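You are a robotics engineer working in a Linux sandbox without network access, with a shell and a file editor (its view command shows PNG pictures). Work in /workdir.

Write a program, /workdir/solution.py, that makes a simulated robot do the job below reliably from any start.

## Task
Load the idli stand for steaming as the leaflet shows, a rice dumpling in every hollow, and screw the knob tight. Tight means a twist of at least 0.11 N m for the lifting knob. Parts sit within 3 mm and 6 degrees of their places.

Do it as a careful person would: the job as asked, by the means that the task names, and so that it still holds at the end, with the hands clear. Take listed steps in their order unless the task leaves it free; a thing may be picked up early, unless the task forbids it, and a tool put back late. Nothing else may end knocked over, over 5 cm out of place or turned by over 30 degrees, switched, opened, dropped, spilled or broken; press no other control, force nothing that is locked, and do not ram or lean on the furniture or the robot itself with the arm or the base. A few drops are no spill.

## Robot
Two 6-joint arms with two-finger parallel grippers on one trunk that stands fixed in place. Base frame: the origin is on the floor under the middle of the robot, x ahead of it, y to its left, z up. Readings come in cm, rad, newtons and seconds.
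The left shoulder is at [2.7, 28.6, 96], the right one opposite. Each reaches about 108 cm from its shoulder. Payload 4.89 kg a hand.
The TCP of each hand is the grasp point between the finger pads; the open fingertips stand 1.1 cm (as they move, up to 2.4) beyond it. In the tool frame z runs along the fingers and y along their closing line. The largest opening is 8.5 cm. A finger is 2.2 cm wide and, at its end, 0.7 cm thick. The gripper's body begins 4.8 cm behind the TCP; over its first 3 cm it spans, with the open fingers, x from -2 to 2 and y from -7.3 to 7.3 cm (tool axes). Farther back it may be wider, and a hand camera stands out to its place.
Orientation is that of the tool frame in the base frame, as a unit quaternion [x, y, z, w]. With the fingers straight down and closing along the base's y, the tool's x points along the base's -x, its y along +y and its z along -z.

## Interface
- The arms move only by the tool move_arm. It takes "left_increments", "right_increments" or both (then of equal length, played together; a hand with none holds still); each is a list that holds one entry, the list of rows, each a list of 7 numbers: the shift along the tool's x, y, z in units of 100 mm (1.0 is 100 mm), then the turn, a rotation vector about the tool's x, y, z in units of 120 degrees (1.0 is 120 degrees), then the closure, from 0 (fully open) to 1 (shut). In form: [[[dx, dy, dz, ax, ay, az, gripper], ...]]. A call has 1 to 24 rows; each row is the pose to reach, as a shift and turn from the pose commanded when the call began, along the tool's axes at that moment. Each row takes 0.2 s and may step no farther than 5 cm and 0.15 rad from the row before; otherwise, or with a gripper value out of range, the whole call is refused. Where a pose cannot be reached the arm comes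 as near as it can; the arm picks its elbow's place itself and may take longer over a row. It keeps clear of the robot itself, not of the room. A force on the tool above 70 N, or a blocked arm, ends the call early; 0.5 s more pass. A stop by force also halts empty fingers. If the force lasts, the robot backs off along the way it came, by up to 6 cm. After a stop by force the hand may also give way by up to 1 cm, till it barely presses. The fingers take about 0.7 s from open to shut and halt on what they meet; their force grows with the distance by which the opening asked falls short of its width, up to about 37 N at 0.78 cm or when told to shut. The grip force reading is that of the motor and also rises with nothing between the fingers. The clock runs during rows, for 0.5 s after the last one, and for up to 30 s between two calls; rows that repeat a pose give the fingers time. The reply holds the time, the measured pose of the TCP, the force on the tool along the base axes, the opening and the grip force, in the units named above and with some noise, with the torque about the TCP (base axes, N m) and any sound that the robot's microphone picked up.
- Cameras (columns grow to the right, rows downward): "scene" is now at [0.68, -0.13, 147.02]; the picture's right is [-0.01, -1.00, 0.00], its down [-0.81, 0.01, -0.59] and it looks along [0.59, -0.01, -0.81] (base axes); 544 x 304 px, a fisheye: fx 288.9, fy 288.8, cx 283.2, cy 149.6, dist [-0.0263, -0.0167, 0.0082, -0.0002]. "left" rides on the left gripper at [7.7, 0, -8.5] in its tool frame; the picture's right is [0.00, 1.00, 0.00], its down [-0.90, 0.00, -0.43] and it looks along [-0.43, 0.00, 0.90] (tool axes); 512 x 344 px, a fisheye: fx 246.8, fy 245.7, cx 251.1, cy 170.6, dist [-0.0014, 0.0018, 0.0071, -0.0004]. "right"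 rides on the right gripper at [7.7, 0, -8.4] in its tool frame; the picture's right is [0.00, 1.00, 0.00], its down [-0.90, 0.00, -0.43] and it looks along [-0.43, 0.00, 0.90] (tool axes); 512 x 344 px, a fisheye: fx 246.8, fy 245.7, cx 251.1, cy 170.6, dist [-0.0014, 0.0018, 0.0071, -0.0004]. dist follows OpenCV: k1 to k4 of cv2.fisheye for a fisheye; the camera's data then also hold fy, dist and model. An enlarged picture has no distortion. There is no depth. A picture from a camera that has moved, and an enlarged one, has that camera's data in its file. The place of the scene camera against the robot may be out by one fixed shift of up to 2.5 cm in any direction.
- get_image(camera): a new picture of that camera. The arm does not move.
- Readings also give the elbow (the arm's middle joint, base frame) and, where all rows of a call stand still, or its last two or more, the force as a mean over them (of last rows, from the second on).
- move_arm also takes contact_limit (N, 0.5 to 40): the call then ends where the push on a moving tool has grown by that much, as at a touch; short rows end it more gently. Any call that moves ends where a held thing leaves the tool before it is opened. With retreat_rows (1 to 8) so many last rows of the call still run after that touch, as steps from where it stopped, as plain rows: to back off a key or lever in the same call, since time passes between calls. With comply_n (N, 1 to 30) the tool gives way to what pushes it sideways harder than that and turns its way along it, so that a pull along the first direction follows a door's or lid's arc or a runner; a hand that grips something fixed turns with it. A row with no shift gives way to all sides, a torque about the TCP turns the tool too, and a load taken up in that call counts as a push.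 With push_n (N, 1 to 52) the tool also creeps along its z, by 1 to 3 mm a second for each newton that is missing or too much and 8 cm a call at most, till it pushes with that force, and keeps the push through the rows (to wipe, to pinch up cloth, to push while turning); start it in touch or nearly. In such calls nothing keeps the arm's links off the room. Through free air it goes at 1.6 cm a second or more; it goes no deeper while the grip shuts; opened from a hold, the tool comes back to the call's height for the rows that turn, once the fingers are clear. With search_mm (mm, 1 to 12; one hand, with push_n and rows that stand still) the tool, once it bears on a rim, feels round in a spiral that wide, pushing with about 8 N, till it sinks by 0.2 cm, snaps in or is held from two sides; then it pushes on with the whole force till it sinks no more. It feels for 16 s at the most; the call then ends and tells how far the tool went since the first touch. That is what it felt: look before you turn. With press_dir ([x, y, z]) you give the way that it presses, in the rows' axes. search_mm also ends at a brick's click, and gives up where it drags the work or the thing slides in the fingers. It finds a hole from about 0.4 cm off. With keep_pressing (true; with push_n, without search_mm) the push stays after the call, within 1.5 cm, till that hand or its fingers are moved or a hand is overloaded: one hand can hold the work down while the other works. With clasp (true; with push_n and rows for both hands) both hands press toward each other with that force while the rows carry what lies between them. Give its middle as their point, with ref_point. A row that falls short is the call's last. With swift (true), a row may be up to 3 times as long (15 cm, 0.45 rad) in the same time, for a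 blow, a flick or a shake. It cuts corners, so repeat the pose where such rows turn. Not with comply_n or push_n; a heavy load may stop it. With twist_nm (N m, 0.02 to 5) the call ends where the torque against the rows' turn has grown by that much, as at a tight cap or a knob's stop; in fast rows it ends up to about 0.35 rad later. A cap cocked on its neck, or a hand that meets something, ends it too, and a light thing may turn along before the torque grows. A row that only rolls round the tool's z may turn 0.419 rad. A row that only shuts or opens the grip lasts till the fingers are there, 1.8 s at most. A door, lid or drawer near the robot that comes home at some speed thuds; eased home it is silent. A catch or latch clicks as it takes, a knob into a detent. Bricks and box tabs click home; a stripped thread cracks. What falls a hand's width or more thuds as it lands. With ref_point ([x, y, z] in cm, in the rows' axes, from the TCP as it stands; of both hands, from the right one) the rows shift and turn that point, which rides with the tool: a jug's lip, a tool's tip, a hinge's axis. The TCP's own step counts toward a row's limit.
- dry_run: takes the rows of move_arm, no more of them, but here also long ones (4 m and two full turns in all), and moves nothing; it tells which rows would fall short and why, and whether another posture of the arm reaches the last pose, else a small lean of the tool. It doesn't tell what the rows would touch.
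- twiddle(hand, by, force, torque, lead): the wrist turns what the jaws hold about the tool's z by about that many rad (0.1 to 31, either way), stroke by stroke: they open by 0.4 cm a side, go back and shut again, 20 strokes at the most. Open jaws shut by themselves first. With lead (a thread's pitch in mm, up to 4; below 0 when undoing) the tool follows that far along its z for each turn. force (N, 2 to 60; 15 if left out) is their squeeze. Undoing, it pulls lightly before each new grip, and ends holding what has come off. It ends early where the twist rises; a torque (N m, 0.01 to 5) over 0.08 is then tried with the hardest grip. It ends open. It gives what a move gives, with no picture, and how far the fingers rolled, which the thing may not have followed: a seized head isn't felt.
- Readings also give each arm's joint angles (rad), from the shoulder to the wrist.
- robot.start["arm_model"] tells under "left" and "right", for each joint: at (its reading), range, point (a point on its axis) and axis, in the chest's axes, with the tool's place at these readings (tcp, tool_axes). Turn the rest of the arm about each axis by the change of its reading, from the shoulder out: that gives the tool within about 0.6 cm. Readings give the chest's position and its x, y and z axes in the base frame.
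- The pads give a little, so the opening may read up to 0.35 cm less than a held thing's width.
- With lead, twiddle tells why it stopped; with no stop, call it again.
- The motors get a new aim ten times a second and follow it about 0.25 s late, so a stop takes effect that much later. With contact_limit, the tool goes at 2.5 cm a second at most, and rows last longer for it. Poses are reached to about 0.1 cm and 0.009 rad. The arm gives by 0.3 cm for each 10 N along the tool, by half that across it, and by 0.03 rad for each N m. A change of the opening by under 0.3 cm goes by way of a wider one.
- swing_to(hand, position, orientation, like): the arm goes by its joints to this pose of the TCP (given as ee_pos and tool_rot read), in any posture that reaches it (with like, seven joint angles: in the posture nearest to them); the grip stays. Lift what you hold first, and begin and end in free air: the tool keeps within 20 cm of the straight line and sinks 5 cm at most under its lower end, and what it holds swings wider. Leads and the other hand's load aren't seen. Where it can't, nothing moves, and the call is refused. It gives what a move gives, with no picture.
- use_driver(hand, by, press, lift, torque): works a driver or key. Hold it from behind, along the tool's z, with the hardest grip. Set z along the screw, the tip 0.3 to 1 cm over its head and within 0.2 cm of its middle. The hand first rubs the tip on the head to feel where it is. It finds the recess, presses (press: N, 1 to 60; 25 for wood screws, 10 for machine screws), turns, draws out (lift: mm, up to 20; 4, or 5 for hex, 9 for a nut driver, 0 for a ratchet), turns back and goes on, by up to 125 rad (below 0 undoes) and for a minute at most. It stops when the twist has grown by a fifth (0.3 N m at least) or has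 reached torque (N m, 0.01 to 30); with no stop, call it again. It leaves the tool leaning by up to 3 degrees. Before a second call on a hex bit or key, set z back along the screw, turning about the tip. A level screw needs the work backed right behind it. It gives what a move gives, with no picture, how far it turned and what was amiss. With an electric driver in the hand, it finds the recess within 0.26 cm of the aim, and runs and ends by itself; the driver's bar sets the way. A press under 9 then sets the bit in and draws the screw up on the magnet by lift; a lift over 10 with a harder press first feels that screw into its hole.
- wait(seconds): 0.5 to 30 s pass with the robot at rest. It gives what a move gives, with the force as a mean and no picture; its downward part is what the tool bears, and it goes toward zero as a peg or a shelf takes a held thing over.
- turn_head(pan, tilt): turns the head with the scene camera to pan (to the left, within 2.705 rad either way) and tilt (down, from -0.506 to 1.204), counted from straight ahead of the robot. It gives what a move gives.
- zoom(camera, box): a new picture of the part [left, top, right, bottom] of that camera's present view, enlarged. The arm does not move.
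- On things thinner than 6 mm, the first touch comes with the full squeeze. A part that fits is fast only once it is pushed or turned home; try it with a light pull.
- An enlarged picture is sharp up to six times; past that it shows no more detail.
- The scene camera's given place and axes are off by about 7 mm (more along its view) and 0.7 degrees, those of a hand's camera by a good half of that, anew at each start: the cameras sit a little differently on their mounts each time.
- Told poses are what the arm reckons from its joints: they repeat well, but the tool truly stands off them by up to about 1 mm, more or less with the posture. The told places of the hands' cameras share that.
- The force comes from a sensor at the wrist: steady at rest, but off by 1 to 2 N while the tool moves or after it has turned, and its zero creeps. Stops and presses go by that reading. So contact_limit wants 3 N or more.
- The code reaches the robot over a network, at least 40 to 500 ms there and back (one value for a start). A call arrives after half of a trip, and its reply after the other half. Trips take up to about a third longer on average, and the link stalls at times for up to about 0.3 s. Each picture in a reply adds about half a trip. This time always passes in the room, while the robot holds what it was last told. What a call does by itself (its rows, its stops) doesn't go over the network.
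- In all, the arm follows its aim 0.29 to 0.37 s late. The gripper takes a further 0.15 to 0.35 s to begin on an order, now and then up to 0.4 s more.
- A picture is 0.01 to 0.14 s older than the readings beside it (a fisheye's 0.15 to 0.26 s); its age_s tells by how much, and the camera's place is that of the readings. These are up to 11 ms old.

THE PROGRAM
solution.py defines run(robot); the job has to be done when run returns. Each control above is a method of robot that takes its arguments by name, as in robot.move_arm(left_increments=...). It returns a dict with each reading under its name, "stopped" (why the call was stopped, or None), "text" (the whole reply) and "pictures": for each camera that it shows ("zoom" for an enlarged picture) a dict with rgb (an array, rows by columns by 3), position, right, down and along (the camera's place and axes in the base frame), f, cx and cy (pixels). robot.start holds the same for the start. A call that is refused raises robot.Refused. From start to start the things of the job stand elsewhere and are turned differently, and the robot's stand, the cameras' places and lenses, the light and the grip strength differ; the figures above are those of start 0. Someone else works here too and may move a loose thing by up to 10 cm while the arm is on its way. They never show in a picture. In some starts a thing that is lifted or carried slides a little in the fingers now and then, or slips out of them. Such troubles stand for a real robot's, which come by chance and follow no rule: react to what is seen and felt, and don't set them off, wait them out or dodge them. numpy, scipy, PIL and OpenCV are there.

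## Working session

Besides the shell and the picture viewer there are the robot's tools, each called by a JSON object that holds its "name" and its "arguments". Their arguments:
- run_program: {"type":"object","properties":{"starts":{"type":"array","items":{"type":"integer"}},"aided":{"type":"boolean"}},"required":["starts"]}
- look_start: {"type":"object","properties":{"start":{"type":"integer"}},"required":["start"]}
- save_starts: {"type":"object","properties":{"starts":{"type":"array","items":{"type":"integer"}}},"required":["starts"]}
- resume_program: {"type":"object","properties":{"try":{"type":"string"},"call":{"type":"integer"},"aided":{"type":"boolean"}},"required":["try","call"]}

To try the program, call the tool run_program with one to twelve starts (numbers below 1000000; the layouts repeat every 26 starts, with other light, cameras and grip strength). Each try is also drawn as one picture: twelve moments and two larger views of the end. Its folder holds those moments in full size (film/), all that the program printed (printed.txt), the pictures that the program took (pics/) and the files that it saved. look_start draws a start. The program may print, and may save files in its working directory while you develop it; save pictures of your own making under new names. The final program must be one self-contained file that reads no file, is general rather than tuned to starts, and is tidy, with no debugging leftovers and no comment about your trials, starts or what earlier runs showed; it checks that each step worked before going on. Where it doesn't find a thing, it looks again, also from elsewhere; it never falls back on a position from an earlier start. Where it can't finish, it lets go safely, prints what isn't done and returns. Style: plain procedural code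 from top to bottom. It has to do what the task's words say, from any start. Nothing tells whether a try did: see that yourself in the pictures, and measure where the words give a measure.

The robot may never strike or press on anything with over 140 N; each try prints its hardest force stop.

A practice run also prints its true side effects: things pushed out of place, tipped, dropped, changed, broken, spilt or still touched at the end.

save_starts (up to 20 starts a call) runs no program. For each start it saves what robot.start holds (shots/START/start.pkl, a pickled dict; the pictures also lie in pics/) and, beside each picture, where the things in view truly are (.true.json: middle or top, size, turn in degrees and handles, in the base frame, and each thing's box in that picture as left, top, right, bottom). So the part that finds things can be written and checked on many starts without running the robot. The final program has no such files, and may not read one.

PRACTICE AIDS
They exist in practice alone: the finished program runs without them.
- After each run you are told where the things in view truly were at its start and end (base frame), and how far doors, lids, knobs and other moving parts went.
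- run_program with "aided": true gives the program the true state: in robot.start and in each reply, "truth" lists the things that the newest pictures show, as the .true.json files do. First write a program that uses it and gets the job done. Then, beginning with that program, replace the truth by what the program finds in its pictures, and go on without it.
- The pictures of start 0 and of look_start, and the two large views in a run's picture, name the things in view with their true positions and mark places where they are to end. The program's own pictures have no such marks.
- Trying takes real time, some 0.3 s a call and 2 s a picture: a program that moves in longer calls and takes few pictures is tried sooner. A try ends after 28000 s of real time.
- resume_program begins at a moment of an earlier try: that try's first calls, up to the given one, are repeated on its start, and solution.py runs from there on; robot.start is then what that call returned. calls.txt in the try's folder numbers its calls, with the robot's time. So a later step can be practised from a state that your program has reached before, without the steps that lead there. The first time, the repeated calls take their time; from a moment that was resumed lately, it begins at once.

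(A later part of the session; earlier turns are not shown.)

{"name": "run_program", "arguments": {"starts": [1010,1011,1012,1013,1014,1015,1016,1017]}}

```text
start 1010: the program ran to its end; ended at 891 s after 333 calls; force stops 0; side effects: none; picture: runs/036_start1010/film.png
truly, at the start (base frame, cm): stand foot middle [87.8, 6.0, 81.5], turned 178.0 degrees; idli plate middle [69.9, 7.4, 75.4], turned -90.0 degrees; rice dumpling middle [75.4, -54.7, 75.7], turned -12.0 degrees; rice dumpling middle [78.1, -15.0, 75.7], turned -129.0 degrees; rice dumpling middle [68.6, -51.9, 75.7], turned 166.0 degrees; brass spacer middle [99.2, -51.3, 74.9], turned 24.0 degrees; idli plate middle [71.8, 33.9, 75.4], turned -99.0 degrees; rice dumpling middle [93.8, -26.9, 75.7], turned 50.0 degrees; rice dumpling middle [86.7, -18.4, 75.7], turned 3.0 degrees; rice dumpling middle [94.3, -20.4, 75.7], turned -46.0 degrees; brass spacer middle [78.4, -23.0, 74.9], turned 120.0 degrees; idli plate middle [94.3, 31.9, 75.4], turned -166.0 degrees; rice dumpling middle [95.3, -43.8, 75.7], turned -81.0 degrees; rice dumpling middle [93.6, -51.9, 75.7], turned -40.0 degrees; rice dumpling middle [95.3, -35.0, 75.7], turned 31.0 degrees; lifting knob middle [104.5, -43.8, 75.7], turned -56.0 degrees
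truly, at the end (base frame, cm): stand foot middle [86.5, 9.5, 81.5], turned -168.0 degrees; idli plate middle [86.4, 9.5, 77.0], turned -70.0 degrees; rice dumpling middle [82.5, 8.0, 87.0], turned 28.0 degrees; rice dumpling middle [87.2, 14.1, 77.6], turned -133.0 degrees; rice dumpling middle [90.0, 6.7, 87.0], turned -171.0 degrees; idli plate middle [86.5, 9.5, 86.4], turned -69.0 degrees; rice dumpling middle [89.9, 6.7, 77.6], turned 72.0 degrees; rice dumpling middle [82.3, 8.0, 77.6], turned -20.0 degrees; idli plate middle [86.5, 9.5, 81.7], turned 172.0 degrees; rice dumpling middle [82.5, 7.9, 82.3], turned -48.0 degrees; rice dumpling middle [87.3, 14.0, 87.0], turned 16.0 degrees; rice dumpling middle [90.0, 6.9, 82.3], turned 107.0 degrees; lifting knob middle [86.5, 9.5, 89.5], turned -63.0 degrees
The stand is loaded, and the knob took a twist of 0.17 N m.

start 1011: the program ran to its end; ended at 364 s after 249 calls; force stops 0; side effects: none; picture: runs/036_start1011/film.png
truly, at the start (base frame, cm): stand foot middle [89.9, -14.0, 81.5], turned 136.0 degrees; idli plate middle [68.1, -2.7, 75.4], turned -67.0 degrees; rice dumpling middle [65.5, -17.6, 75.7], turned 135.0 degrees; rice dumpling middle [95.2, -40.8, 75.7], turned -118.0 degrees; rice dumpling middle [79.6, -58.4, 75.7], turned -120.0 degrees; brass spacer middle [93.9, -35.6, 74.9], turned 77.0 degrees; idli plate middle [73.4, 22.0, 75.4], turned -100.0 degrees; rice dumpling middle [77.4, -20.7, 75.7], turned 97.0 degrees; rice dumpling middle [70.7, -26.7, 75.7], turned 46.0 degrees; rice dumpling middle [94.3, -55.3, 75.7], turned 175.0 degrees; brass spacer middle [103.0, -46.5, 74.9], turned 45.0 degrees; idli plate middle [100.7, 20.6, 75.4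], turned -3.0 degrees; rice dumpling middle [92.9, -30.8, 75.7], turned 179.0 degrees; rice dumpling middle [66.9, -36.4, 76.1], turned -28.0 degrees; rice dumpling middle [87.7, -37.7, 75.7], turned -63.0 degrees; lifting knob middle [73.5, -62.0, 75.7], turned -109.0 degrees
truly, at the end (base frame, cm): stand foot middle [89.9, -14.0, 81.5], turned 136.0 degrees; idli plate middle [68.1, -2.7, 75.4], turned -67.0 degrees; rice dumpling middle [65.5, -17.6, 75.7], turned 135.0 degrees; rice dumpling middle [95.2, -40.8, 75.7], turned -118.0 degrees; rice dumpling middle [79.6, -58.4, 75.7], turned -120.0 degrees; brass spacer middle [93.9, -35.6, 74.9], turned 77.0 degrees; idli plate middle [73.4, 22.0, 75.4], turned -100.0 degrees; rice dumpling middle [77.4, -20.7, 75.7], turned 97.0 degrees; rice dumpling middle [70.7, -26.7, 75.7], turned 46.0 degrees; rice dumpling middle [94.3, -55.3, 75.7], turned 175.0 degrees; brass spacer middle [103.0, -46.5, 74.9], turned 45.0 degrees; idli plate middle [100.7, 20.6, 75.4], turned -3.0 degrees; rice dumpling middle [92.9, -30.8, 75.7], turned 179.0 degrees; rice dumpling middle [66.9, -36.4, 76.1], turned -28.0 degrees; rice dumpling middle [87.7, -37.7, 75.7], turned -63.0 degrees; lifting knob middle [73.5, -62.0, 75.7], turned -109.0 degrees
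Looking again, as the stand's foot could not be measured.
Looking again, as the stand's foot could not be measured.
Looking again, as the stand's foot could not be measured.
Looking again, as the stand's foot could not be measured.
Looking again, as the stand's foot could not be measured.
Looking again, as the stand's foot could not be measured.
Looking again, as the stand's foot could not be measured.
Not done, as the stand's foot could not be measured. The knob is not tight, and the stand holds 0 of 3 plates, 0 of 9 dumplings, 0 of 2 spacers, 0 of 1 knobs.

start 1012: the program ran to its end; ended at 736 s after 305 calls; force stops 0; side effects: none; picture: runs/036_start1012/film.png
truly, at the start (base frame, cm): stand foot middle [80.8, -7.4, 81.5], turned -86.0 degrees; idli plate middle [70.2, 10.1, 75.4], turned -97.0 degrees; rice dumpling middle [95.8, -10.9, 75.7], turned 176.0 degrees; rice dumpling middle [74.7, -19.6, 75.7], turned -72.0 degrees; rice dumpling middle [96.6, -38.7, 75.7], turned -104.0 degrees; brass spacer middle [90.6, -38.0, 74.9], turned -98.0 degrees; idli plate middle [69.7, 33.9, 75.4], turned -1.0 degrees; rice dumpling middle [84.5, -43.3, 75.7], turned 149.0 degrees; rice dumpling middle [64.1, -16.0, 75.7], turned 123.0 degrees; rice dumpling middle [76.1, -33.4, 76.1], turned -90.0 degrees; brass spacer middle [85.0, -52.2, 74.9], turned 117.0 degrees; idli plate middle [90.7, 23.6, 75.4], turned -93.0 degrees; rice dumpling middle [65.9, -3.3, 75.7], turned -58.0 degrees; rice dumpling middle [86.7, -20.5, 75.7], turned -141.0 degrees; rice dumpling middle [99.9, -27.4, 75.7], turned -72.0 degrees; lifting knob middle [95.4, -4.5, 75.7], turned 141.0 degrees
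truly, at the end (base frame, cm): stand foot middle [80.8, -7.0, 81.5], turned -91.0 degrees; idli plate middle [80.9, -7.0, 77.0], turned -75.0 degrees; rice dumpling middle [76.4, -8.1, 77.6], turned 176.0 degrees; rice dumpling middle [82.0, -2.6, 77.6], turned -116.0 degrees; rice dumpling middle [83.7, -10.1, 87.0], turned -101.0 degrees; idli plate middle [80.8, -7.0, 86.4], turned -78.0 degrees; rice dumpling middle [76.5, -7.9, 87.0], turned 161.0 degrees; rice dumpling middle [83.9, -10.1, 82.3], turned 68.0 degrees; rice dumpling middle [76.5, -8.0, 82.3], turned -75.0 degrees; idli plate middle [80.8, -7.0, 81.7], turned -77.0 degrees; rice dumpling middle [82.0, -2.7, 82.3], turned -120.0 degrees; rice dumpling middle [82.2, -2.8, 87.0], turned -44.0 degrees; lifting knob middle [80.8, -7.0, 89.5], turned 140.0 degrees
The stand is loaded, and the knob took a twist of 0.18 N m.

start 1013: the program ran to its end; ended at 751 s after 318 calls; force stops 0; side effects: none; picture: runs/036_start1013/film.png
truly, at the start (base frame, cm): stand foot middle [80.5, -7.2, 81.5], turned -88.0 degrees; idli plate middle [70.5, 11.2, 75.4], turned -84.0 degrees; rice dumpling middle [91.7, -10.3, 75.7], turned -78.0 degrees; rice dumpling middle [87.2, -25.9, 75.7], turned 5.0 degrees; rice dumpling middle [82.1, -39.1, 76.1], turned 81.0 degrees; brass spacer middle [107.5, -26.4, 74.9], turned -45.0 degrees; idli plate middle [70.4, 30.3, 75.4], turned -84.0 degrees; rice dumpling middle [75.3, -53.2, 75.7], turned -169.0 degrees; rice dumpling middle [67.3, -17.2, 75.7], turned 146.0 degrees; rice dumpling middle [90.8, -36.9, 75.7], turned 176.0 degrees; brass spacer middle [68.3, -53.0, 74.9], turned 21.0 degrees; idli plate middle [90.9,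 16.0, 75.4], turned 84.0 degrees; rice dumpling middle [82.6, -51.9, 75.7], turned 172.0 degrees; rice dumpling middle [89.8, -19.8, 75.7], turned 60.0 degrees; rice dumpling middle [78.4, -19.7, 75.7], turned 179.0 degrees; lifting knob middle [101.4, -29.6, 75.7], turned -86.0 degrees
truly, at the end (base frame, cm): stand foot middle [80.5, -7.2, 81.5], turned -88.0 degrees; idli plate middle [80.5, -7.3, 77.0], turned -66.0 degrees; rice dumpling middle [81.1, -2.9, 77.6], turned -119.0 degrees; rice dumpling middle [81.0, -3.0, 87.0], turned 115.0 degrees; idli plate middle [80.5, -7.3, 86.4], turned -66.0 degrees; rice dumpling middle [76.3, -9.1, 87.0], turned -131.0 degrees; rice dumpling middle [80.9, -2.9, 82.3], turned 113.0 degrees; rice dumpling middle [76.4, -9.1, 82.3], turned -166.0 degrees; idli plate middle [80.5, -7.3, 81.7], turned 54.0 degrees; rice dumpling middle [84.0, -10.0, 87.0], turned -165.0 degrees; rice dumpling middle [76.4, -9.2, 77.6], turned 68.0 degrees; rice dumpling middle [84.1, -10.0, 77.6], turned -109.0 degrees; lifting knob middle [80.5, -7.2, 89.5], turned -98.0 degrees
The stand is loaded, and the knob took a twist of 0.17 N m.

start 1014: the program ran to its end; ended at 749 s after 297 calls; force stops 0; side effects: none; picture: runs/036_start1014/film.png
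truly, at the start (base frame, cm): stand foot middle [78.2, -12.8, 81.5], turned 0.0 degrees; idli plate middle [76.3, 6.4, 75.4], turned -96.0 degrees; rice dumpling middle [68.5, -7.2, 75.7], turned -178.0 degrees; rice dumpling middle [87.9, -57.2, 75.7], turned -89.0 degrees; rice dumpling middle [91.3, -43.6, 75.7], turned -179.0 degrees; brass spacer middle [90.1, -15.9, 74.9], turned -62.0 degrees; idli plate middle [76.8, 31.4, 75.4], turned 23.0 degrees; rice dumpling middle [96.3, -23.0, 75.7], turned 149.0 degrees; rice dumpling middle [82.4, -46.0, 76.1], turned 20.0 degrees; rice dumpling middle [66.4, -49.2, 75.7], turned 100.0 degrees; brass spacer middle [82.8, -26.2, 74.9], turned 144.0 degrees; idli plate middle [95.5, 1.0, 75.4], turned -87.0 degrees; rice dumpling middle [71.6, -41.6, 76.1], turned -178.0 degrees; rice dumpling middle [104.9, -47.5, 75.7], turned 132.0 degrees; rice dumpling middle [77.5, -57.3, 75.7], turned -102.0 degrees; lifting knob middle [101.5, -32.6, 75.7], turned -138.0 degrees
truly, at the end (base frame, cm): stand foot middle [78.2, -12.8, 81.5], turned -1.0 degrees; idli plate middle [78.3, -12.8, 77.0], turned -75.0 degrees; rice dumpling middle [79.4, -8.5, 77.6], turned 127.0 degrees; rice dumpling middle [73.9, -13.9, 87.0], turned -61.0 degrees; brass spacer middle [78.3, -12.8, 79.3], turned -59.0 degrees; idli plate middle [78.2, -12.8, 86.4], turned 43.0 degrees; rice dumpling middle [74.0, -14.0, 82.3], turned 130.0 degrees; idli plate middle [78.3, -12.8, 81.7], turned -77.0 degrees; rice dumpling middle [74.0, -14.1, 77.6], turned -170.0 degrees; rice dumpling middle [79.4, -8.6, 87.0], turned 170.0 degrees; rice dumpling middle [81.2, -16.0, 87.0], turned -76.0 degrees; lifting knob middle [78.2, -12.8,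 89.5], turned -148.0 degrees
The stand is loaded, and the knob took a twist of 0.16 N m.

start 1015: the program ran to its end; ended at 968 s after 347 calls; force stops 0; side effects: none; picture: runs/036_start1015/film.png
truly, at the start (base frame, cm): stand foot middle [90.1, -11.4, 81.5], turned -90.0 degrees; idli plate middle [70.1, -0.1, 75.4], turned -91.0 degrees; rice dumpling middle [63.4, -31.2, 75.7], turned 147.0 degrees; rice dumpling middle [95.8, -53.6, 75.7], turned 122.0 degrees; rice dumpling middle [73.2, -22.1, 75.7], turned 103.0 degrees; brass spacer middle [106.5, -47.0, 74.9], turned 129.0 degrees; idli plate middle [70.9, 18.3, 75.4], turned 88.0 degrees; rice dumpling middle [88.7, -44.7, 75.7], turned -94.0 degrees; rice dumpling middle [73.2, -29.4, 75.7], turned -102.0 degrees; rice dumpling middle [89.4, -30.0, 75.7], turned -151.0 degrees; brass spacer middle [61.5, -59.4, 74.9], turned 158.0 degrees; idli plate middle [88.8, 13.6, 75.4], turned -87.0 degrees; rice dumpling middle [82.4, -62.6, 75.7], turned 72.0 degrees; rice dumpling middle [86.6, -22.4, 75.7], turned 42.0 degrees; rice dumpling middle [94.3, -23.9, 75.7], turned -103.0 degrees; lifting knob middle [75.7, -63.2, 75.7], turned 41.0 degrees
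truly, at the end (base frame, cm): stand foot middle [87.0, -10.4, 81.5], turned -90.0 degrees; idli plate middle [87.0, -10.3, 77.0], turned -67.0 degrees; rice dumpling middle [82.9, -11.8, 82.3], turned 158.0 degrees; rice dumpling middle [87.6, -5.9, 87.0], turned 176.0 degrees; rice dumpling middle [82.8, -12.1, 77.6], turned 113.0 degrees; idli plate middle [87.0, -10.4, 86.4], turned 52.0 degrees; rice dumpling middle [90.3, -13.1, 87.0], turned -91.0 degrees; brass spacer middle [87.0, -10.4, 84.0], turned -145.0 degrees; idli plate middle [87.0, -10.3, 81.7], turned -68.0 degrees; rice dumpling middle [82.9, -11.9, 87.0], turned 109.0 degrees; lifting knob middle [87.0, -10.4, 89.5], turned 59.0 degrees
Looking again, as the fingers did not get hold of the spacer.
The stand is loaded, and the knob took a twist of 0.17 N m.

start 1016: the program ran to its end; ended at 731 s after 292 calls; force stops 0; side effects: none; picture: runs/036_start1016/film.png
truly, at the start (base frame, cm): stand foot middle [77.1, -8.1, 81.5], turned -32.0 degrees; idli plate middle [70.1, 11.8, 75.4], turned -92.0 degrees; rice dumpling middle [86.3, 5.9, 75.7], turned 123.0 degrees; rice dumpling middle [88.6, -21.2, 75.7], turned 98.0 degrees; rice dumpling middle [61.9, -42.6, 75.7], turned 173.0 degrees; brass spacer middle [90.6, -11.7, 74.9], turned 59.0 degrees; idli plate middle [69.8, 37.5, 75.4], turned 31.0 degrees; rice dumpling middle [74.2, -20.6, 75.7], turned -41.0 degrees; rice dumpling middle [81.5, -51.4, 75.7], turned -5.0 degrees; rice dumpling middle [65.3, -53.8, 75.7], turned -75.0 degrees; brass spacer middle [63.7, -8.8, 74.9], turned 88.0 degrees; idli plate middle [104.6, 23.1, 75.4], turned -145.0 degrees; rice dumpling middle [103.9,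 -39.6, 75.7], turned -119.0 degrees; rice dumpling middle [91.8, -52.0, 75.7], turned -40.0 degrees; rice dumpling middle [62.9, -26.0, 75.7], turned 125.0 degrees; lifting knob middle [93.2, -32.2, 75.7], turned -117.0 degrees
truly, at the end (base frame, cm): stand foot middle [77.1, -8.1, 81.5], turned -33.0 degrees; idli plate middle [77.1, -8.1, 77.0], turned -75.0 degrees; rice dumpling middle [80.4, -11.3, 77.6], turned 170.0 degrees; rice dumpling middle [72.7, -9.3, 77.6], turned 109.0 degrees; brass spacer middle [77.1, -8.1, 79.3], turned 63.0 degrees; idli plate middle [77.1, -8.1, 86.4], turned 43.0 degrees; rice dumpling middle [78.4, -3.7, 77.6], turned -84.0 degrees; rice dumpling middle [78.4, -3.8, 87.0], turned 67.0 degrees; rice dumpling middle [72.6, -9.1, 87.0], turned -35.0 degrees; brass spacer middle [77.1, -8.0, 84.0], turned 84.0 degrees; idli plate middle [77.1, -8.1, 81.7], turned 164.0 degrees; rice dumpling middle [72.9, -9.3, 82.3], turned -119.0 degrees; rice dumpling middle [80.0, -11.3, 87.0], turned -29.0 degrees; rice dumpling middle [78.4, -3.7, 82.3], turned 83.0 degrees; lifting knob middle [77.1, -8.1, 89.5], turned -126.0 degrees
The stand is loaded, and the knob took a twist of 0.18 N m.

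start 1017: the program ran to its end; ended at 749 s after 304 calls; force stops 0; side effects: none; picture: runs/036_start1017/film.png
truly, at the start (base frame, cm): stand foot middle [78.3, -16.4, 81.5], turned -88.0 degrees; idli plate middle [70.8, 1.6, 75.4], turned -86.0 degrees; rice dumpling middle [66.2, -21.3, 75.7], turned -92.0 degrees; rice dumpling middle [72.0, -62.2, 75.7], turned 75.0 degrees; rice dumpling middle [81.5, -43.5, 76.1], turned -103.0 degrees; brass spacer middle [78.3, -60.7, 74.9], turned 31.0 degrees; idli plate middle [79.6, 23.8, 75.4], turned 50.0 degrees; rice dumpling middle [96.5, -47.4, 75.7], turned 179.0 degrees; rice dumpling middle [64.8, -62.5, 75.7], turned -29.0 degrees; rice dumpling middle [99.8, -57.4, 75.7], turned 27.0 degrees; brass spacer middle [87.9, -56.7, 74.9], turned 17.0 degrees; idli plate middle [89.3, 2.6, 75.4], turned -88.0 degrees; rice dumpling middle [75.9, -33.0, 75.7], turned -128.0 degrees; rice dumpling middle [64.4, -27.5, 75.7], turned 105.0 degrees; lifting knob middle [89.4, -29.2, 75.7], turned -135.0 degrees; steel tray middle [74.5, -47.0, 74.7], turned -90.0 degrees
truly, at the end (base frame, cm): stand foot middle [78.4, -16.4, 81.5], turned -89.0 degrees; idli plate middle [78.4, -16.4, 77.0], turned -72.0 degrees; rice dumpling middle [79.3, -12.2, 77.6], turned -138.0 degrees; rice dumpling middle [81.7, -19.6, 87.0], turned 110.0 degrees; idli plate middle [78.4, -16.4, 86.4], turned 48.0 degrees; rice dumpling middle [74.0, -17.9, 82.3], turned -163.0 degrees; rice dumpling middle [74.0, -17.9, 87.0], turned 7.0 degrees; rice dumpling middle [79.3, -12.3, 87.0], turned 74.0 degrees; idli plate middle [78.3, -16.4, 81.7], turned -72.0 degrees; rice dumpling middle [74.2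, -18.0, 77.6], turned -116.0 degrees; rice dumpling middle [79.1, -12.2, 82.3], turned 71.0 degrees; lifting knob middle [78.4, -16.4, 89.5], turned -152.0 degrees
The stand is loaded, and the knob took a twist of 0.17 N m.
```

```bash
cd /workdir && sed -n 1,520p solution.py
```

```text
"""Load the idli stand in the leaflet's order and screw its knob tight.

Lengths are in cm and angles in rad. A pose is [x, y, z, heading, lean]: the TCP, the
direction in which the fingers point, and how far they lean from straight down. The
closing line of the fingers is always level.
"""
import itertools

import cv2
import numpy as np
from scipy.spatial.transform import Rotation

DEG = np.pi / 180
THIRD = 2 * np.pi / 3

# The table and the parts; heights count from a part's own underside.
TABLE = 74.0
FOOT_R, FOOT_H, COLLAR_H, ROD_R, ROD_H, PITCH_MM = 6.04, 0.85, 1.6, 0.4, 15.1, 1.25
PLATE_R, PLATE_H, FACE_H, HUB_R, BORE_R = 7.75, 2.8, 1.32, 1.05, 0.44
HOLLOW_R, HOLLOW_OUT, NEST_H = 2.45, 4.47, 0.38
SPACER_H = 1.9
KNOB_R, KNOB_H = 1.7, 3.5
BALL_R, BALL_H = 1.76, 1.68
TRAY_SIDE, TRAY_H, TRAY_FLOOR = 20.0, 1.4, 0.4
LEAFLET_DEPTH, LEAFLET_WIDTH, LEAFLET_H = 19.3, 42.0, 26.5
TIER = PLATE_H + SPACER_H

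# The round edges of the parts: x, y, radius, height of the near and of the far half, number of points.
CIRCLES = {"foot": [(0, 0, FOOT_R, FOOT_H, FOOT_H, 48)],
           "plate": [(0, 0, PLATE_R, 1.2, 1.5, 48), (0, 0, BORE_R, PLATE_H, 2.55, 12)]
           + [(HOLLOW_OUT * np.cos(a), HOLLOW_OUT * np.sin(a), HOLLOW_R, FACE_H, FACE_H, 24)
              for a in THIRD * np.arange(3)],
           "spacer": [(0, 0, HUB_R, 1.93, 1.97, 32), (0, 0, BORE_R, 1.8, 1.7, 16)],
           "knob": [(0, 0, 1.64, 1.95, 3.25, 40)]}
CIRCLES["rim"] = CIRCLES["plate"][:1]
SLIDE = np.eye(6)[:2]
SLIDE_AND_TURN = np.diag([1, 1, 0, 0, 0, 0.2])[[0, 1, 5]]
ROCK = np.diag([0.3, 0.3, 0.1, 0.05, 0.05, 0.2])
TUMBLE = np.diag([0.3, 0.3, 0.3, 0.05, 0.05, 0.2])

# The parts that can fall over, as cylinders about their middles (radius, from, to), and how they rest (tilt, height).
DRUMS = {"spacer": [(HUB_R, -0.95, 0.95), (BORE_R, -0.95, 0.95)],
         "knob": [(HUB_R, -1.8, 0.1), (1.66, 0.15, 1.45), (BORE_R, -1.8, 0)]}
RESTS = {"spacer": [(0, 0.95), (90, 1.0)], "knob": [(0, 1.75), (73, 1.5), (90, 1.65), (180, 1.85)]}

# Views from several sides: heading and lean of the hand, slant of the line of sight, camera height.
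CALIBRATION_VIEWS = [(-70, 20, 35, 26), (0, 35, 48, 23), (70, 20, 35, 26), (0, 10, 33, 36)]
CLOSE_VIEWS = [(-55, 25, 38, 20), (0, 15, 22, 22), (55, 25, 38, 20)]

# The search: its area and grid, and the radius and height of the round patch that each small part makes.
AREA_X, AREA_Y, CELL = (57.0, 134.0), (-90.0, 56.0), 0.4
SURVEY_BOXES = {"left": [[190, 10, 380, 200], [50, 65, 240, 255]],
                "right": [[62, 12, 252, 202], [185, 25, 375, 215], [300, 45, 490, 235]]}
SURVEY_SPOTS = {"right": [(74, -22), (100, -20), (100, -50), (74, -50)],
                "left": [(74, 4), (100, 6), (100, 30), (74, 30)]}
FINGERS_ROW = 200
FILLED = 1.03
COUNT = {"plate": 3, "dumpling": 9, "spacer": 2, "knob": 1}
BLOB = {"dumpling": (1.75, 1.7), "spacer": (1.15, 1.1), "knob": (1.65, 2.3)}

# How each part is held: a point of the tool, the height on the part's axis where it goes, and the part's width there.
GRIP = {"foot": (np.array([0, 0, 0.8]), 12.5, 0.8), "plate": (np.array([0.95, 0, 2.37]), 1.58, 2.0),
        "spacer": (np.array([0.95, 0, 2.37]), 0.3, 2.05), "knob": (np.array([0, 0, 1.2]), 2.6, 3.35),
        "dumpling": (np.array([0, 0, 1.4]), BALL_H, 3.5)}
LEANS = {"foot": [25, 30, 35, 40, 45], "plate": [36, 32, 28, 40, 24, 44], "spacer": [27, 22, 32, 38, 44, 50],
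         "knob": [15, 8, 22, 30, 38, 44, 50], "dumpling": [22, 15, 28, 8, 34, 40, 46, 52]}
HEADINGS = np.arange(-100, 101, 4) * DEG
HOVER, PLAY, DROP, THREAD_H = 11.0, 0.75, 0.45, 0.7

# Where the knob is dabbed down round the rod's tip (ahead, aside), and its twist in N m, with margins over 0.11.
DABS = sorted(((0.2 * column + 0.1 * (row % 2), 0.18 * row) for column in range(-4, 5) for row in range(-2, 3)),
              key=lambda dab: np.hypot(dab[0], 1.8 * dab[1]))[:30]
TWIST_AIM, TWIST_LEAST = 0.16, 0.13
PATIENCE = 8

# The arms.
SIDE = {"left": -1, "right": 1}
OTHER = {"left": "right", "right": "left"}
UPPER_ARM, FOREARM, WRIST_OFFSET, WRIST_LINK, TOOL_LENGTH = 42.5, 39.2, 13.4, 10.0, 24.2
FULL_OPENING = 8.5
CAMERA = np.array([7.7, 0, -8.5])
UPRIGHT_REACH = 87.0
REST = {"left": np.array([46.0, 30.0, 114.0, -25 * DEG, 35 * DEG]),
        "right": np.array([47.0, -38.0, 114.0, 10 * DEG, 35 * DEG])}


def wrap(angle, period=2 * np.pi):
    return (angle + period / 2) % period - period / 2


def unit(vectors):
    return vectors / np.linalg.norm(vectors, axis=-1, keepdims=True)


def bearing(angle):
    return np.stack([np.cos(angle), np.sin(angle), np.zeros_like(angle)], -1)


def spokes(count):
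    return bearing(np.linspace(0, 2 * np.pi, count, endpoint=False))


def raised(pose, height):
    return pose + np.array([0, 0, height, 0, 0])


def gap(a, b):
    return np.hypot(a[0] - b[0], a[1] - b[1])


# ---------------------------------------------------------------- the arm's geometry

def axes_of(pose):
    """The tool's x, y and z as columns, for one pose or an array of poses."""
    ch, sh = np.cos(pose[..., 3]), np.sin(pose[..., 3])
    cl, sl = np.cos(pose[..., 4]), np.sin(pose[..., 4])
    return np.stack([np.stack([-ch * cl, -sh * cl, -sl], -1),
                     np.stack([-sh, ch, 0 * ch], -1),
                     np.stack([ch * sl, sh * sl, -cl], -1)], -1)


def poses_at(point, in_tool, headings, leans):
    """All poses with these headings and leans that put a point of the tool on a point of the room."""
    poses = np.array([[0, 0, 0, h, l] for l in np.atleast_1d(leans) for h in np.atleast_1d(headings)], float)
    poses[:, :3] = point - axes_of(poses) @ in_tool
    return poses


def shoulder(hand):
    return np.array([6.0, -42.0 * SIDE[hand], 96.0])


def straight_heading(hand, point):
    """The heading at which the fingers point along the arm."""
    way = point[:2] - shoulder(hand)[:2]
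    return np.arctan2(way[1], way[0]) - SIDE[hand] * np.arcsin(WRIST_OFFSET / np.hypot(*way))


def posture(hand, poses):
    """The stretch that the arm has to spare (below 0: out of reach) and its two wrist housings."""
    axes = axes_of(poses)
    along = axes[..., 2]
    wrist = poses[:, :3] - TOOL_LENGTH * along - shoulder(hand)
    span = np.maximum(np.hypot(wrist[:, 0], wrist[:, 1]), WRIST_OFFSET + 1)
    plane = np.arctan2(wrist[:, 1], wrist[:, 0]) - SIDE[hand] * np.arcsin(WRIST_OFFSET / span)
    normal = bearing(plane + np.pi / 2)
    link = unit(np.cross(along, normal))
    inner = wrist - WRIST_LINK * link
    outer = inner - SIDE[hand] * WRIST_OFFSET * normal
    spare = UPPER_ARM + FOREARM - 0.4 - np.linalg.norm(outer, axis=1)
    roll = np.arccos(np.clip(-np.sum(link * axes[..., 0], 1), -1, 1))
    awkward = (roll > 2.75) | (np.abs(np.sum(along * normal, 1)) > 0.8) | (span < 24)
    return np.where(awkward, -9.0, spare), inner + shoulder(hand), outer + shoulder(hand)


def tip_length(opening):
    """How far the fingertips stand beyond the TCP."""
    return 2.4 - 1.3 * ((opening - 1) / 7.5) ** 2


def hand_balls(opening):
    """The gripper as balls [x, y, z, radius] in the tool frame."""
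    half, tip = opening / 2, tip_length(opening)
    finger = [[x, half + 0.35, tip - 0.35, 0.38] for x in (-0.75, 0, 0.75)]
    finger += [[x, half + 0.65, tip - back, 0.72] for x in (-0.45, 0.45) for back in (1.4, 2.2, 3.1)]
    finger += [[0, half + 1.1, tip - 4.4, 1.3], [0, half + 2.2, tip - 5.3, 1.3], [0, half / 2 + 3.8, -5.8, 1.4],
               [0, 5.0, -8.3, 1.6], [0, 2.3, -8.0, 2.1], [-4.4, 0.8, -9.7, 1.25], [-4.4, 0.8, -11.2, 1.25]]
    finger += [[x, half / 2 + 1.2, -5.0, 0.9] for x in (-1.0, 1.0)]
    finger += [[x, half / 2 + y, z, 0.55] for x in (-1.45, 1.45) for y, z in ((1.3, -4.9), (0.9, -5.7), (0.7, -6.4))]
    body = [[0, 0, -7.6, 2.0], [8.0, 0, -10.2, 2.0], [5.0, 0, -11.6, 1.0], [0, 0, -24.2, 5.0]]
    body += [[0, 0, z, 4.0] for z in (-13.0, -16.0, -20.0)]
    return np.array(finger + [[x, -y, z, r] for x, y, z, r in finger] + body)


def in_box_axes(x, y, box):
    """Distances from the two middle lines of a rectangle [x, y, turn, half depth, half width]."""
    x, y, c, s = x - box[0], y - box[1], np.cos(box[2]), np.sin(box[2])
    return np.abs(c * x + s * y), np.abs(c * y - s * x)


def outside_box(x, y, box):
    ahead, aside = in_box_axes(x, y, box)
    return np.maximum(ahead - box[3], aside - box[4])


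def distances(job, points, posts):
    """From each point to the wall, the tray's rim, the leaflet or a post [x, y, radius, top, rounding]."""
    x, y, z = np.moveaxis(points - [0, 0, TABLE], -1, 0)
    least = y - job["wall"]
    for post_x, post_y, radius, top, rounding in posts:
        out, over = np.hypot(x - post_x, y - post_y) - radius, z + TABLE - top
        outside = np.hypot(np.maximum(out, 0), np.maximum(over, 0))
        least = np.minimum(least, outside + np.minimum(np.maximum(out, over), 0) - rounding)
    if job["tray"] is not None:
        least = np.minimum(least, np.hypot(outside_box(x, y, job["tray"]) + 0.3, np.maximum(z - TRAY_H + 0.4, 0)) - 0.4)
    if job["leaflet"] is not None:
        ahead, aside = in_box_axes(x, y, job["leaflet"])
        slope = unit(np.array([LEAFLET_DEPTH / 2, LEAFLET_H]))
        off_face = ahead * slope[1] - (LEAFLET_H - z) * slope[0]
        past_ridge = np.maximum((z - LEAFLET_H) * slope[1] - ahead * slope[0], 0)
        past_side = np.maximum(aside - LEAFLET_WIDTH / 2, 0)
        least = np.minimum(least, np.sqrt(off_face ** 2 + past_ridge ** 2 + past_side ** 2) - 1)
    return least


def clearance(job, hand, poses, balls, posts):
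    """The least gap that the hand's balls and the wrist keep, for each pose."""
    _, inner, outer = posture(hand, poses)
    points = poses[:, None, :3] + np.einsum("nij,kj->nki", axes_of(poses), balls[:, :3])
    points = np.concatenate([points, inner[:, None], outer[:, None], (inner + outer)[:, None] / 2], 1)
    radii = np.concatenate([balls[:, 3], [6.0, 7.0, 5.0]])
    behind = np.concatenate([balls[:, 2] < -7, [True] * 3])
    least = np.minimum(distances(job, points, posts), np.where(behind, points[..., 2] - TABLE, 99))
    return np.min(least - radii - 0.3 * behind, 1)


def along_path(poses, step, turn=0.12):
    """Poses at even steps along straight legs through the given poses, without the first."""
    legs = []
    for a, b in zip(poses[:-1], poses[1:]):
        count = int(np.ceil(max(np.linalg.norm(b[:3] - a[:3]) / step, np.hypot(*(b[3:] - a[3:])) / turn, 1)))
        legs.append(a + (b - a) * np.linspace(0, 1, count + 1)[1:, None])
    return np.concatenate(legs)


# ---------------------------------------------------------------- moving

def tool_axes(job, hand):
    return Rotation.from_quat(job["now"][hand + "_tool_rot"]).as_matrix()


def pose_of(job, hand):
    axes = tool_axes(job, hand)
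    heading = straight_heading(hand, np.array(job["now"][hand + "_ee_pos"]))
    heading += wrap(np.arctan2(-axes[0, 1], axes[1, 1]) - heading)
    lean = np.arctan2(axes[:, 2] @ bearing(heading), -axes[2, 2])
    return np.array([*job["now"][hand + "_ee_pos"], heading, lean])


def send(job, hand, rows, **options):
    rows = [[float(v) for v in row] + [float(job["closure"][hand])] for row in rows]
    job["now"] = job["robot"].move_arm(**{hand + "_increments": [rows]}, **options)
    return job["now"]["stopped"]


def move(job, hand, poses, step=3.5, **options):
    """Go through the poses on straight legs and come to rest. Gives the reason if the arm was stopped."""
    path = list(along_path([pose_of(job, hand), *poses], step))
    path += [path[-1]] * 2
    place, axes = np.array(job["now"][hand + "_ee_pos"]), tool_axes(job, hand)
    for first in range(0, len(path), 24):
        part = path[first:first + 24]
        rows = [[*(axes.T @ (pose[:3] - place) / 10),
                 *(Rotation.from_matrix(axes.T @ axes_of(pose)).as_rotvec() / THIRD)] for pose in part]
        stopped = send(job, hand, rows, **options)
        if stopped:
            return stopped
        place, axes = part[-1][:3], axes_of(part[-1])
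    return None


def set_fingers(job, hand, opening):
    job["closure"][hand] = np.clip(1 - opening / FULL_OPENING, 0, 1)
    send(job, hand, [[0] * 6] * 3)
    return job["now"][hand + "_grip_width"]


# ---------------------------------------------------------------- pictures and outlines

def prepared(raw, tool):
    """A picture with its told camera data and the tool's axes at that time."""
    logs = np.log(raw["rgb"].astype(np.float32) + 8)
    return {"told": (np.array(raw["position"]), np.array([raw["right"], raw["down"], raw["along"]]).T),
            "tool": tool, "rgb": raw["rgb"].astype(np.float32), "dist": raw.get("dist"),
            "focal": np.array([raw["f"], raw.get("fy", raw["f"])]), "centre": np.array([raw["cx"], raw["cy"]]),
            "colour": np.dstack([logs[..., 0] - logs[..., 1], logs[..., 1] - logs[..., 2], logs[..., 1]])}


def mounted(pic, mount):
    """The picture with the camera's shift and turn on its mount put right."""
    position, axes = pic["told"]
    pic["position"] = position + pic["tool"] @ mount[:3]
    pic["axes"] = Rotation.from_rotvec(pic["tool"] @ mount[3:]).as_matrix() @ axes
    return pic


def project(pic, points):
    local = (points - pic["position"]) @ pic["axes"]
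    aside = np.hypot(local[..., 0], local[..., 1]) + 1e-9
    angle = np.minimum(np.arctan2(aside, local[..., 2]), 1.5)
    if pic["dist"] is None:
        bent = np.tan(angle)
    else:
        bent = angle * np.polyval([*pic["dist"][::-1], 1], angle ** 2)
    return local[..., :2] * (bent / aside)[..., None] * pic["focal"] + pic["centre"]


def sample(pic, layer, points):
    """The values of a layer of the picture where the points appear; nan outside it."""
    pixels = project(pic, points).astype(np.float32).reshape(-1, 2)
    padded = np.pad(pixels, ((0, -len(pixels) % 512), (0, 0))).reshape(-1, 512, 2)
    values = cv2.remap(pic[layer], padded, None, cv2.INTER_LINEAR, borderValue=[np.nan] * 4)
    return values.reshape(padded.size // 2, -1)[:len(pixels)].reshape(points.shape[:-1] + pic[layer].shape[2:])


def round_ways(pic, centres, count):
    """Directions all round the line of sight to each centre."""
    sight = unit(centres - pic["position"])[..., None, :]
    across = unit(np.cross(sight, [0, 0, 1]))
    angles = np.linspace(0, 2 * np.pi, count, endpoint=False)[:, None]
    return np.cos(angles) * across + np.sin(angles) * np.cross(across, sight)


def outline(pic, kind, base, axes):
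    """Points on the edges that a part shows, and the ways out across them, square to the line of sight."""
    if kind == "dumpling":
        centre = base + [0, 0, BALL_H]
        ways = round_ways(pic, centre, 32)
        return centre + BALL_R * ways, ways
    eye, points, tangents = (pic["position"] - base) @ axes, [], []
    for x, y, radius, near, far, count in CIRCLES[kind]:
        out = spokes(count)
        circle = [x, y, 0] + radius * out
        circle[:, 2] = np.where(np.sum(out * (eye - circle), 1) > 0, near, far)
        crisp = (out @ unit(eye * [1, 1, 0]) < 0.3) | (kind != "knob")
        points.append(circle[crisp])
        tangents.append(np.cross([0, 0, 1], out[crisp]))
    points, tangents = np.concatenate(points), np.concatenate(tangents)
    return base + points @ axes.T, unit(np.cross(points - eye, tangents)) @ axes.T


def edge_offsets(pic, points, ways, reach):
    """For each point, how far along its way the strongest edge lies, and how strong it is."""
    steps = np.linspace(-reach, reach, 33)
    lines = points[:, None] + steps[:, None] * ways[:, None]
    values = np.sqrt(sample(pic, "rgb", lines))
    slope = np.nan_to_num(np.linalg.norm(values[:, 4:] - values[:, :-4], axis=2))
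    peak = np.argmax(slope, 1)
    top = np.maximum(slope - 0.7 * slope.max(1, keepdims=True), 0) * (np.abs(np.arange(29) - peak[:, None]) <= 3)
    return top @ steps[2:-2] / (top.sum(1) + 1e-9), slope.max(1)


def edge_scores(pic, outlines, steps, enough):
    """For each outline, how much the colour changes across it, from 0 to 1."""
    inner, outer = [np.sqrt(sample(pic, "rgb", outlines + side * steps)) for side in (-1, 1)]
    return np.nan_to_num(np.minimum(np.linalg.norm(outer - inner, axis=2) / enough, 1)).mean(1)


def solve(design, offsets, weights, tolerance, stiffness=1e-3):
    """Least squares that disregards offsets far from the fit; also gives each one's agreement, 0 to 1."""
    agree = np.ones(len(offsets))
    for width in tolerance * np.array([4, 3, 2, 1.5, 1, 1, 1]):
        weighted = design * (weights * agree)[:, None]
        change = np.linalg.solve(weighted.T @ design + stiffness * np.eye(design.shape[1]), weighted.T @ offsets)
        agree = 1 / (1 + ((offsets - design @ change) / width) ** 2) ** 2
    return change, agree


def fit(pic, kind, base, axes, freedoms, reaches=(0.8, 0.45, 0.3, 0.3)):
    """Move a part till its edges lie on those of the picture, and tell what share of them does.

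    Each freedom is a row [shift, turn about the base]; the longer the row, the more readily it is used.
    """
    for reach in reaches:
        points, ways = outline(pic, kind, base, axes)
        offsets, strengths = edge_offsets(pic, points, ways, reach)
        weights = np.minimum(strengths / 1.2, 1)
        design = np.hstack([ways, np.cross(points - base, ways)]) @ freedoms.T
        change, agree = solve(np.column_stack([design, np.full(len(ways), 0.2)]), offsets, weights,
                              0.03 + reach / 5, 0.1)
        twist = change[:-1] @ freedoms
        base, axes = base + twist[:3], Rotation.from_rotvec(twist[3:]).as_matrix() @ axes
    return base, axes, np.mean(agree * (strengths > 0.35))


def fit_mount(pics, base):
    """The camera's shift and turn on its mount and the foot's place that agree best with all the pictures."""
    mount = np.zeros(6)
    for reach in (1.6, 0.9, 0.5, 0.4, 0.4):
        design, offsets, strengths = [], [], []
        for pic in pics:
            points, ways = outline(mounted(pic, mount), "foot", base, np.eye(3))
            levers = np.cross(points - pic["position"], ways) / 40
            by_mount = -np.hstack([ways @ pic["tool"], levers @ pic["tool"]])
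            design.append(np.column_stack([by_mount, ways[:, :2], np.ones(len(ways))]))
            offset, strength = edge_offsets(pic, points, ways, reach)
            offsets.append(offset)
            strengths.append(strength)
        weights = np.minimum(np.concatenate(strengths) / 1.5, 1)
        change, agree = solve(np.vstack(design), np.concatenate(offsets), weights, 0.03 + reach / 5, 0.003)
        mount, base = mount + change[:6] / [1, 1, 1, 40, 40, 40], base + [*change[6:8], 0]
    return mount, base, (agree * (weights > 0.25)).reshape(len(pics), -1).mean(1).min()


def turned(yaw):
    return Rotation.from_rotvec([0, 0, yaw]).as_matrix()


def yaw_of(axes):
    return np.arctan2(axes[1, 0] - axes[0, 1], axes[0, 0] + axes[1, 1])


def hollows_of(base, axes, height=FACE_H):
    return base + (HOLLOW_OUT * bearing(THIRD * np.arange(3)) + [0, 0, height]) @ axes.T


def turned_to_hollows(pic, base, axes):
    """A plate's axes, turned about its hub so that its hollows are most darkly rimmed."""
    turns = [axes @ turned(yaw) for yaw in np.arange(0, THIRD, 2 * DEG)]
    centres, out = np.array([hollows_of(base, turn) for turn in turns])[:, :, None], spokes(24) @ axes.T
    inner, outer = [sample(pic, "colour", centres + (HOLLOW_R + step) * out)[..., 2] for step in (-0.25, 0.25)]
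    return turns[np.argmax(np.nan_to_num(np.clip(outer - inner, -0.04, 0.12)).sum((1, 2)))]


def plate_pose(pic, base):
    """The place, axes and quality of a level plate that lies near base."""
    base = fit(pic, "rim", base, np.eye(3), SLIDE)[0]
    return fit(pic, "plate", base, turned_to_hollows(pic, base, np.eye(3)), SLIDE_AND_TURN, (0.45, 0.3, 0.3))


def drum_edges(kind, axis, sight):
    """The visible edges of a tilted part about its middle, and the ways across them."""
    across, points, tangents = unit(np.cross(axis, sight)), [], []
    angles = np.linspace(0, 2 * np.pi, 20, endpoint=False)[:, None]
    out = np.cos(angles) * across + np.sin(angles) * np.cross(axis, across)
    for radius, low, high in DRUMS[kind]:
        count = max(int(3 * (high - low) * np.linalg.norm(np.cross(axis, sight))), 1)
        line = np.linspace(low, high, count + 2)[1:-1, None] * axis
        points += [end * axis + radius * out for end in (low, high)] + [line + radius * across, line - radius * across]
        tangents += [np.cross(axis, out), np.cross(axis, out), np.tile(axis, (2 * count, 1))]
    points, tangents = np.concatenate(points), np.concatenate(tangents)
    rays = points[:, None] - np.arange(0.05, 4, 0.1)[:, None] * sight
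    along, off = rays @ axis, np.linalg.norm(np.cross(rays, axis), axis=-1)
    inside = [(off < radius - 0.03) & (along > low) & (along < high) for radius, low, high in DRUMS[kind]]
    hidden = np.any(inside, (0, 2))
    return points[~hidden], unit(np.cross(tangents, sight))[~hidden]


def resting_pose(pics, kind, bases):
    """The quality, the place under the middle and the axis of the way of resting that fits the pictures best."""
    found = []
    for tilt, height in RESTS[kind]:
        for yaw in np.arange(0, 360 if tilt % 180 else 1, 6) * DEG:
            axis, scores = np.sin(tilt * DEG) * bearing(yaw) + [0, 0, np.cos(tilt * DEG)], 0
            centres = bases + [0, 0, height]
            for pic in pics:
                points, ways = drum_edges(kind, axis, unit(centres.mean(0) - pic["position"]))
                scores += edge_scores(pic, centres[:, None] + points, 0.1 * ways, 2.5) / len(pics)
            found.append((scores.max(), bases[np.argmax(scores)], axis))
    return max(found, key=lambda pose: pose[0])


# ---------------------------------------------------------------- finding things on the table

def ramp(values, low, high):
    return np.clip((values - low) / (high - low), 0, 1)


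def table_grid(height, step=CELL):
    xs, ys = np.arange(*AREA_X, step), np.arange(*AREA_Y, step)
    return np.stack(np.meshgrid(xs, ys, [TABLE + height], indexing="ij"), -1)[:, :, 0]


def table_colour(pics):
    """The colour of the red table top in this camera's pictures."""
    colours = np.concatenate([sample(pic, "colour", table_grid(0, 1.0)).reshape(-1, 3) for pic in pics])
    return np.median(colours[colours[:, 0] > np.nanmedian(colours[:, 0])], 0)


def toned(pic, table):
    """Add layers that tell from 0 to 1 how much each pixel looks like steel or like one of the small parts."""
    red, green, light = np.moveaxis(pic["colour"] - table, -1, 0)
    pale = -red / 0.49
    yellow = green + 0.17 * pale
    pic["steel"] = ramp(pale, 0.45, 0.85) * ramp(light, -0.3, 0.1)
    pic["dumpling"] = ramp(pale, 0.45, 0.75) * ramp(light, 0.0, 0.4) * (0.4 + 0.6 * ramp(yellow, 0.01, 0.06))
    pic["spacer"] = ramp(yellow, 0.12, 0.35) * ramp(light, -1.3, -0.8)
    pic["knob"] = ramp(pale, 0.4, 0.7) * (1 - ramp(light, 0.0, 0.3))
    pic["redness"], pic["yellow"] = red + light, yellow
    pic["thing"] = np.maximum(ramp(pale, 0.35, 0.7), pic["spacer"])
    return pic


def covered(pics, layer, points):
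    """The least value that the pictures show for the points: bare table in any one view clears a point."""
    return np.nan_to_num(np.fmin.reduce([sample(pic, layer, points) for pic in pics]))


def peaks(scores, points, apart, least, count):
    """The best points, at least so far apart, each with its score."""
    found, scores = [], scores.copy()
    while len(found) < count and scores.size and scores.max() > least:
        best = np.unravel_index(np.argmax(scores), scores.shape)
        found.append((points[best].copy(), scores[best]))
        scores[np.linalg.norm(points[..., :2] - points[best][:2], axis=-1) < apart] = -1
    return found


def around(point, reach, step):
    """A level grid of points within reach of a point."""
    steps = step * np.arange(-int(reach / step), int(reach / step) + 1)
    shifts = np.stack(np.meshgrid(steps, steps, [0]), -1).reshape(-1, 3)
    return point + shifts[np.linalg.norm(shifts, axis=1) <= reach]


def rim_scores(pic, kind, bases, axes):
    """How much of an edge the picture shows round a plate or the stand's foot at each of these places."""
    radius, height = (PLATE_R, FACE_H) if kind == "plate" else (FOOT_R, FOOT_H)
    out = spokes(40) @ axes.T
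    return edge_scores(pic, bases[:, None] + radius * out + height * axes[:, 2], 0.3 * out, 2)


def find_round(pic, kind, base, reach):
    """The place, axes and quality of the plate or the stand's foot that fits best within reach of base."""
    bases = around(base, reach, 0.3)
    poses = [plate_pose(pic, at) if kind == "plate" else fit(pic, kind, at, np.eye(3), SLIDE)
             for at, _ in peaks(rim_scores(pic, kind, bases, np.eye(3)), bases, 1.2, -0.5, 4)]
    return max(poses, key=lambda pose: pose[2])
```

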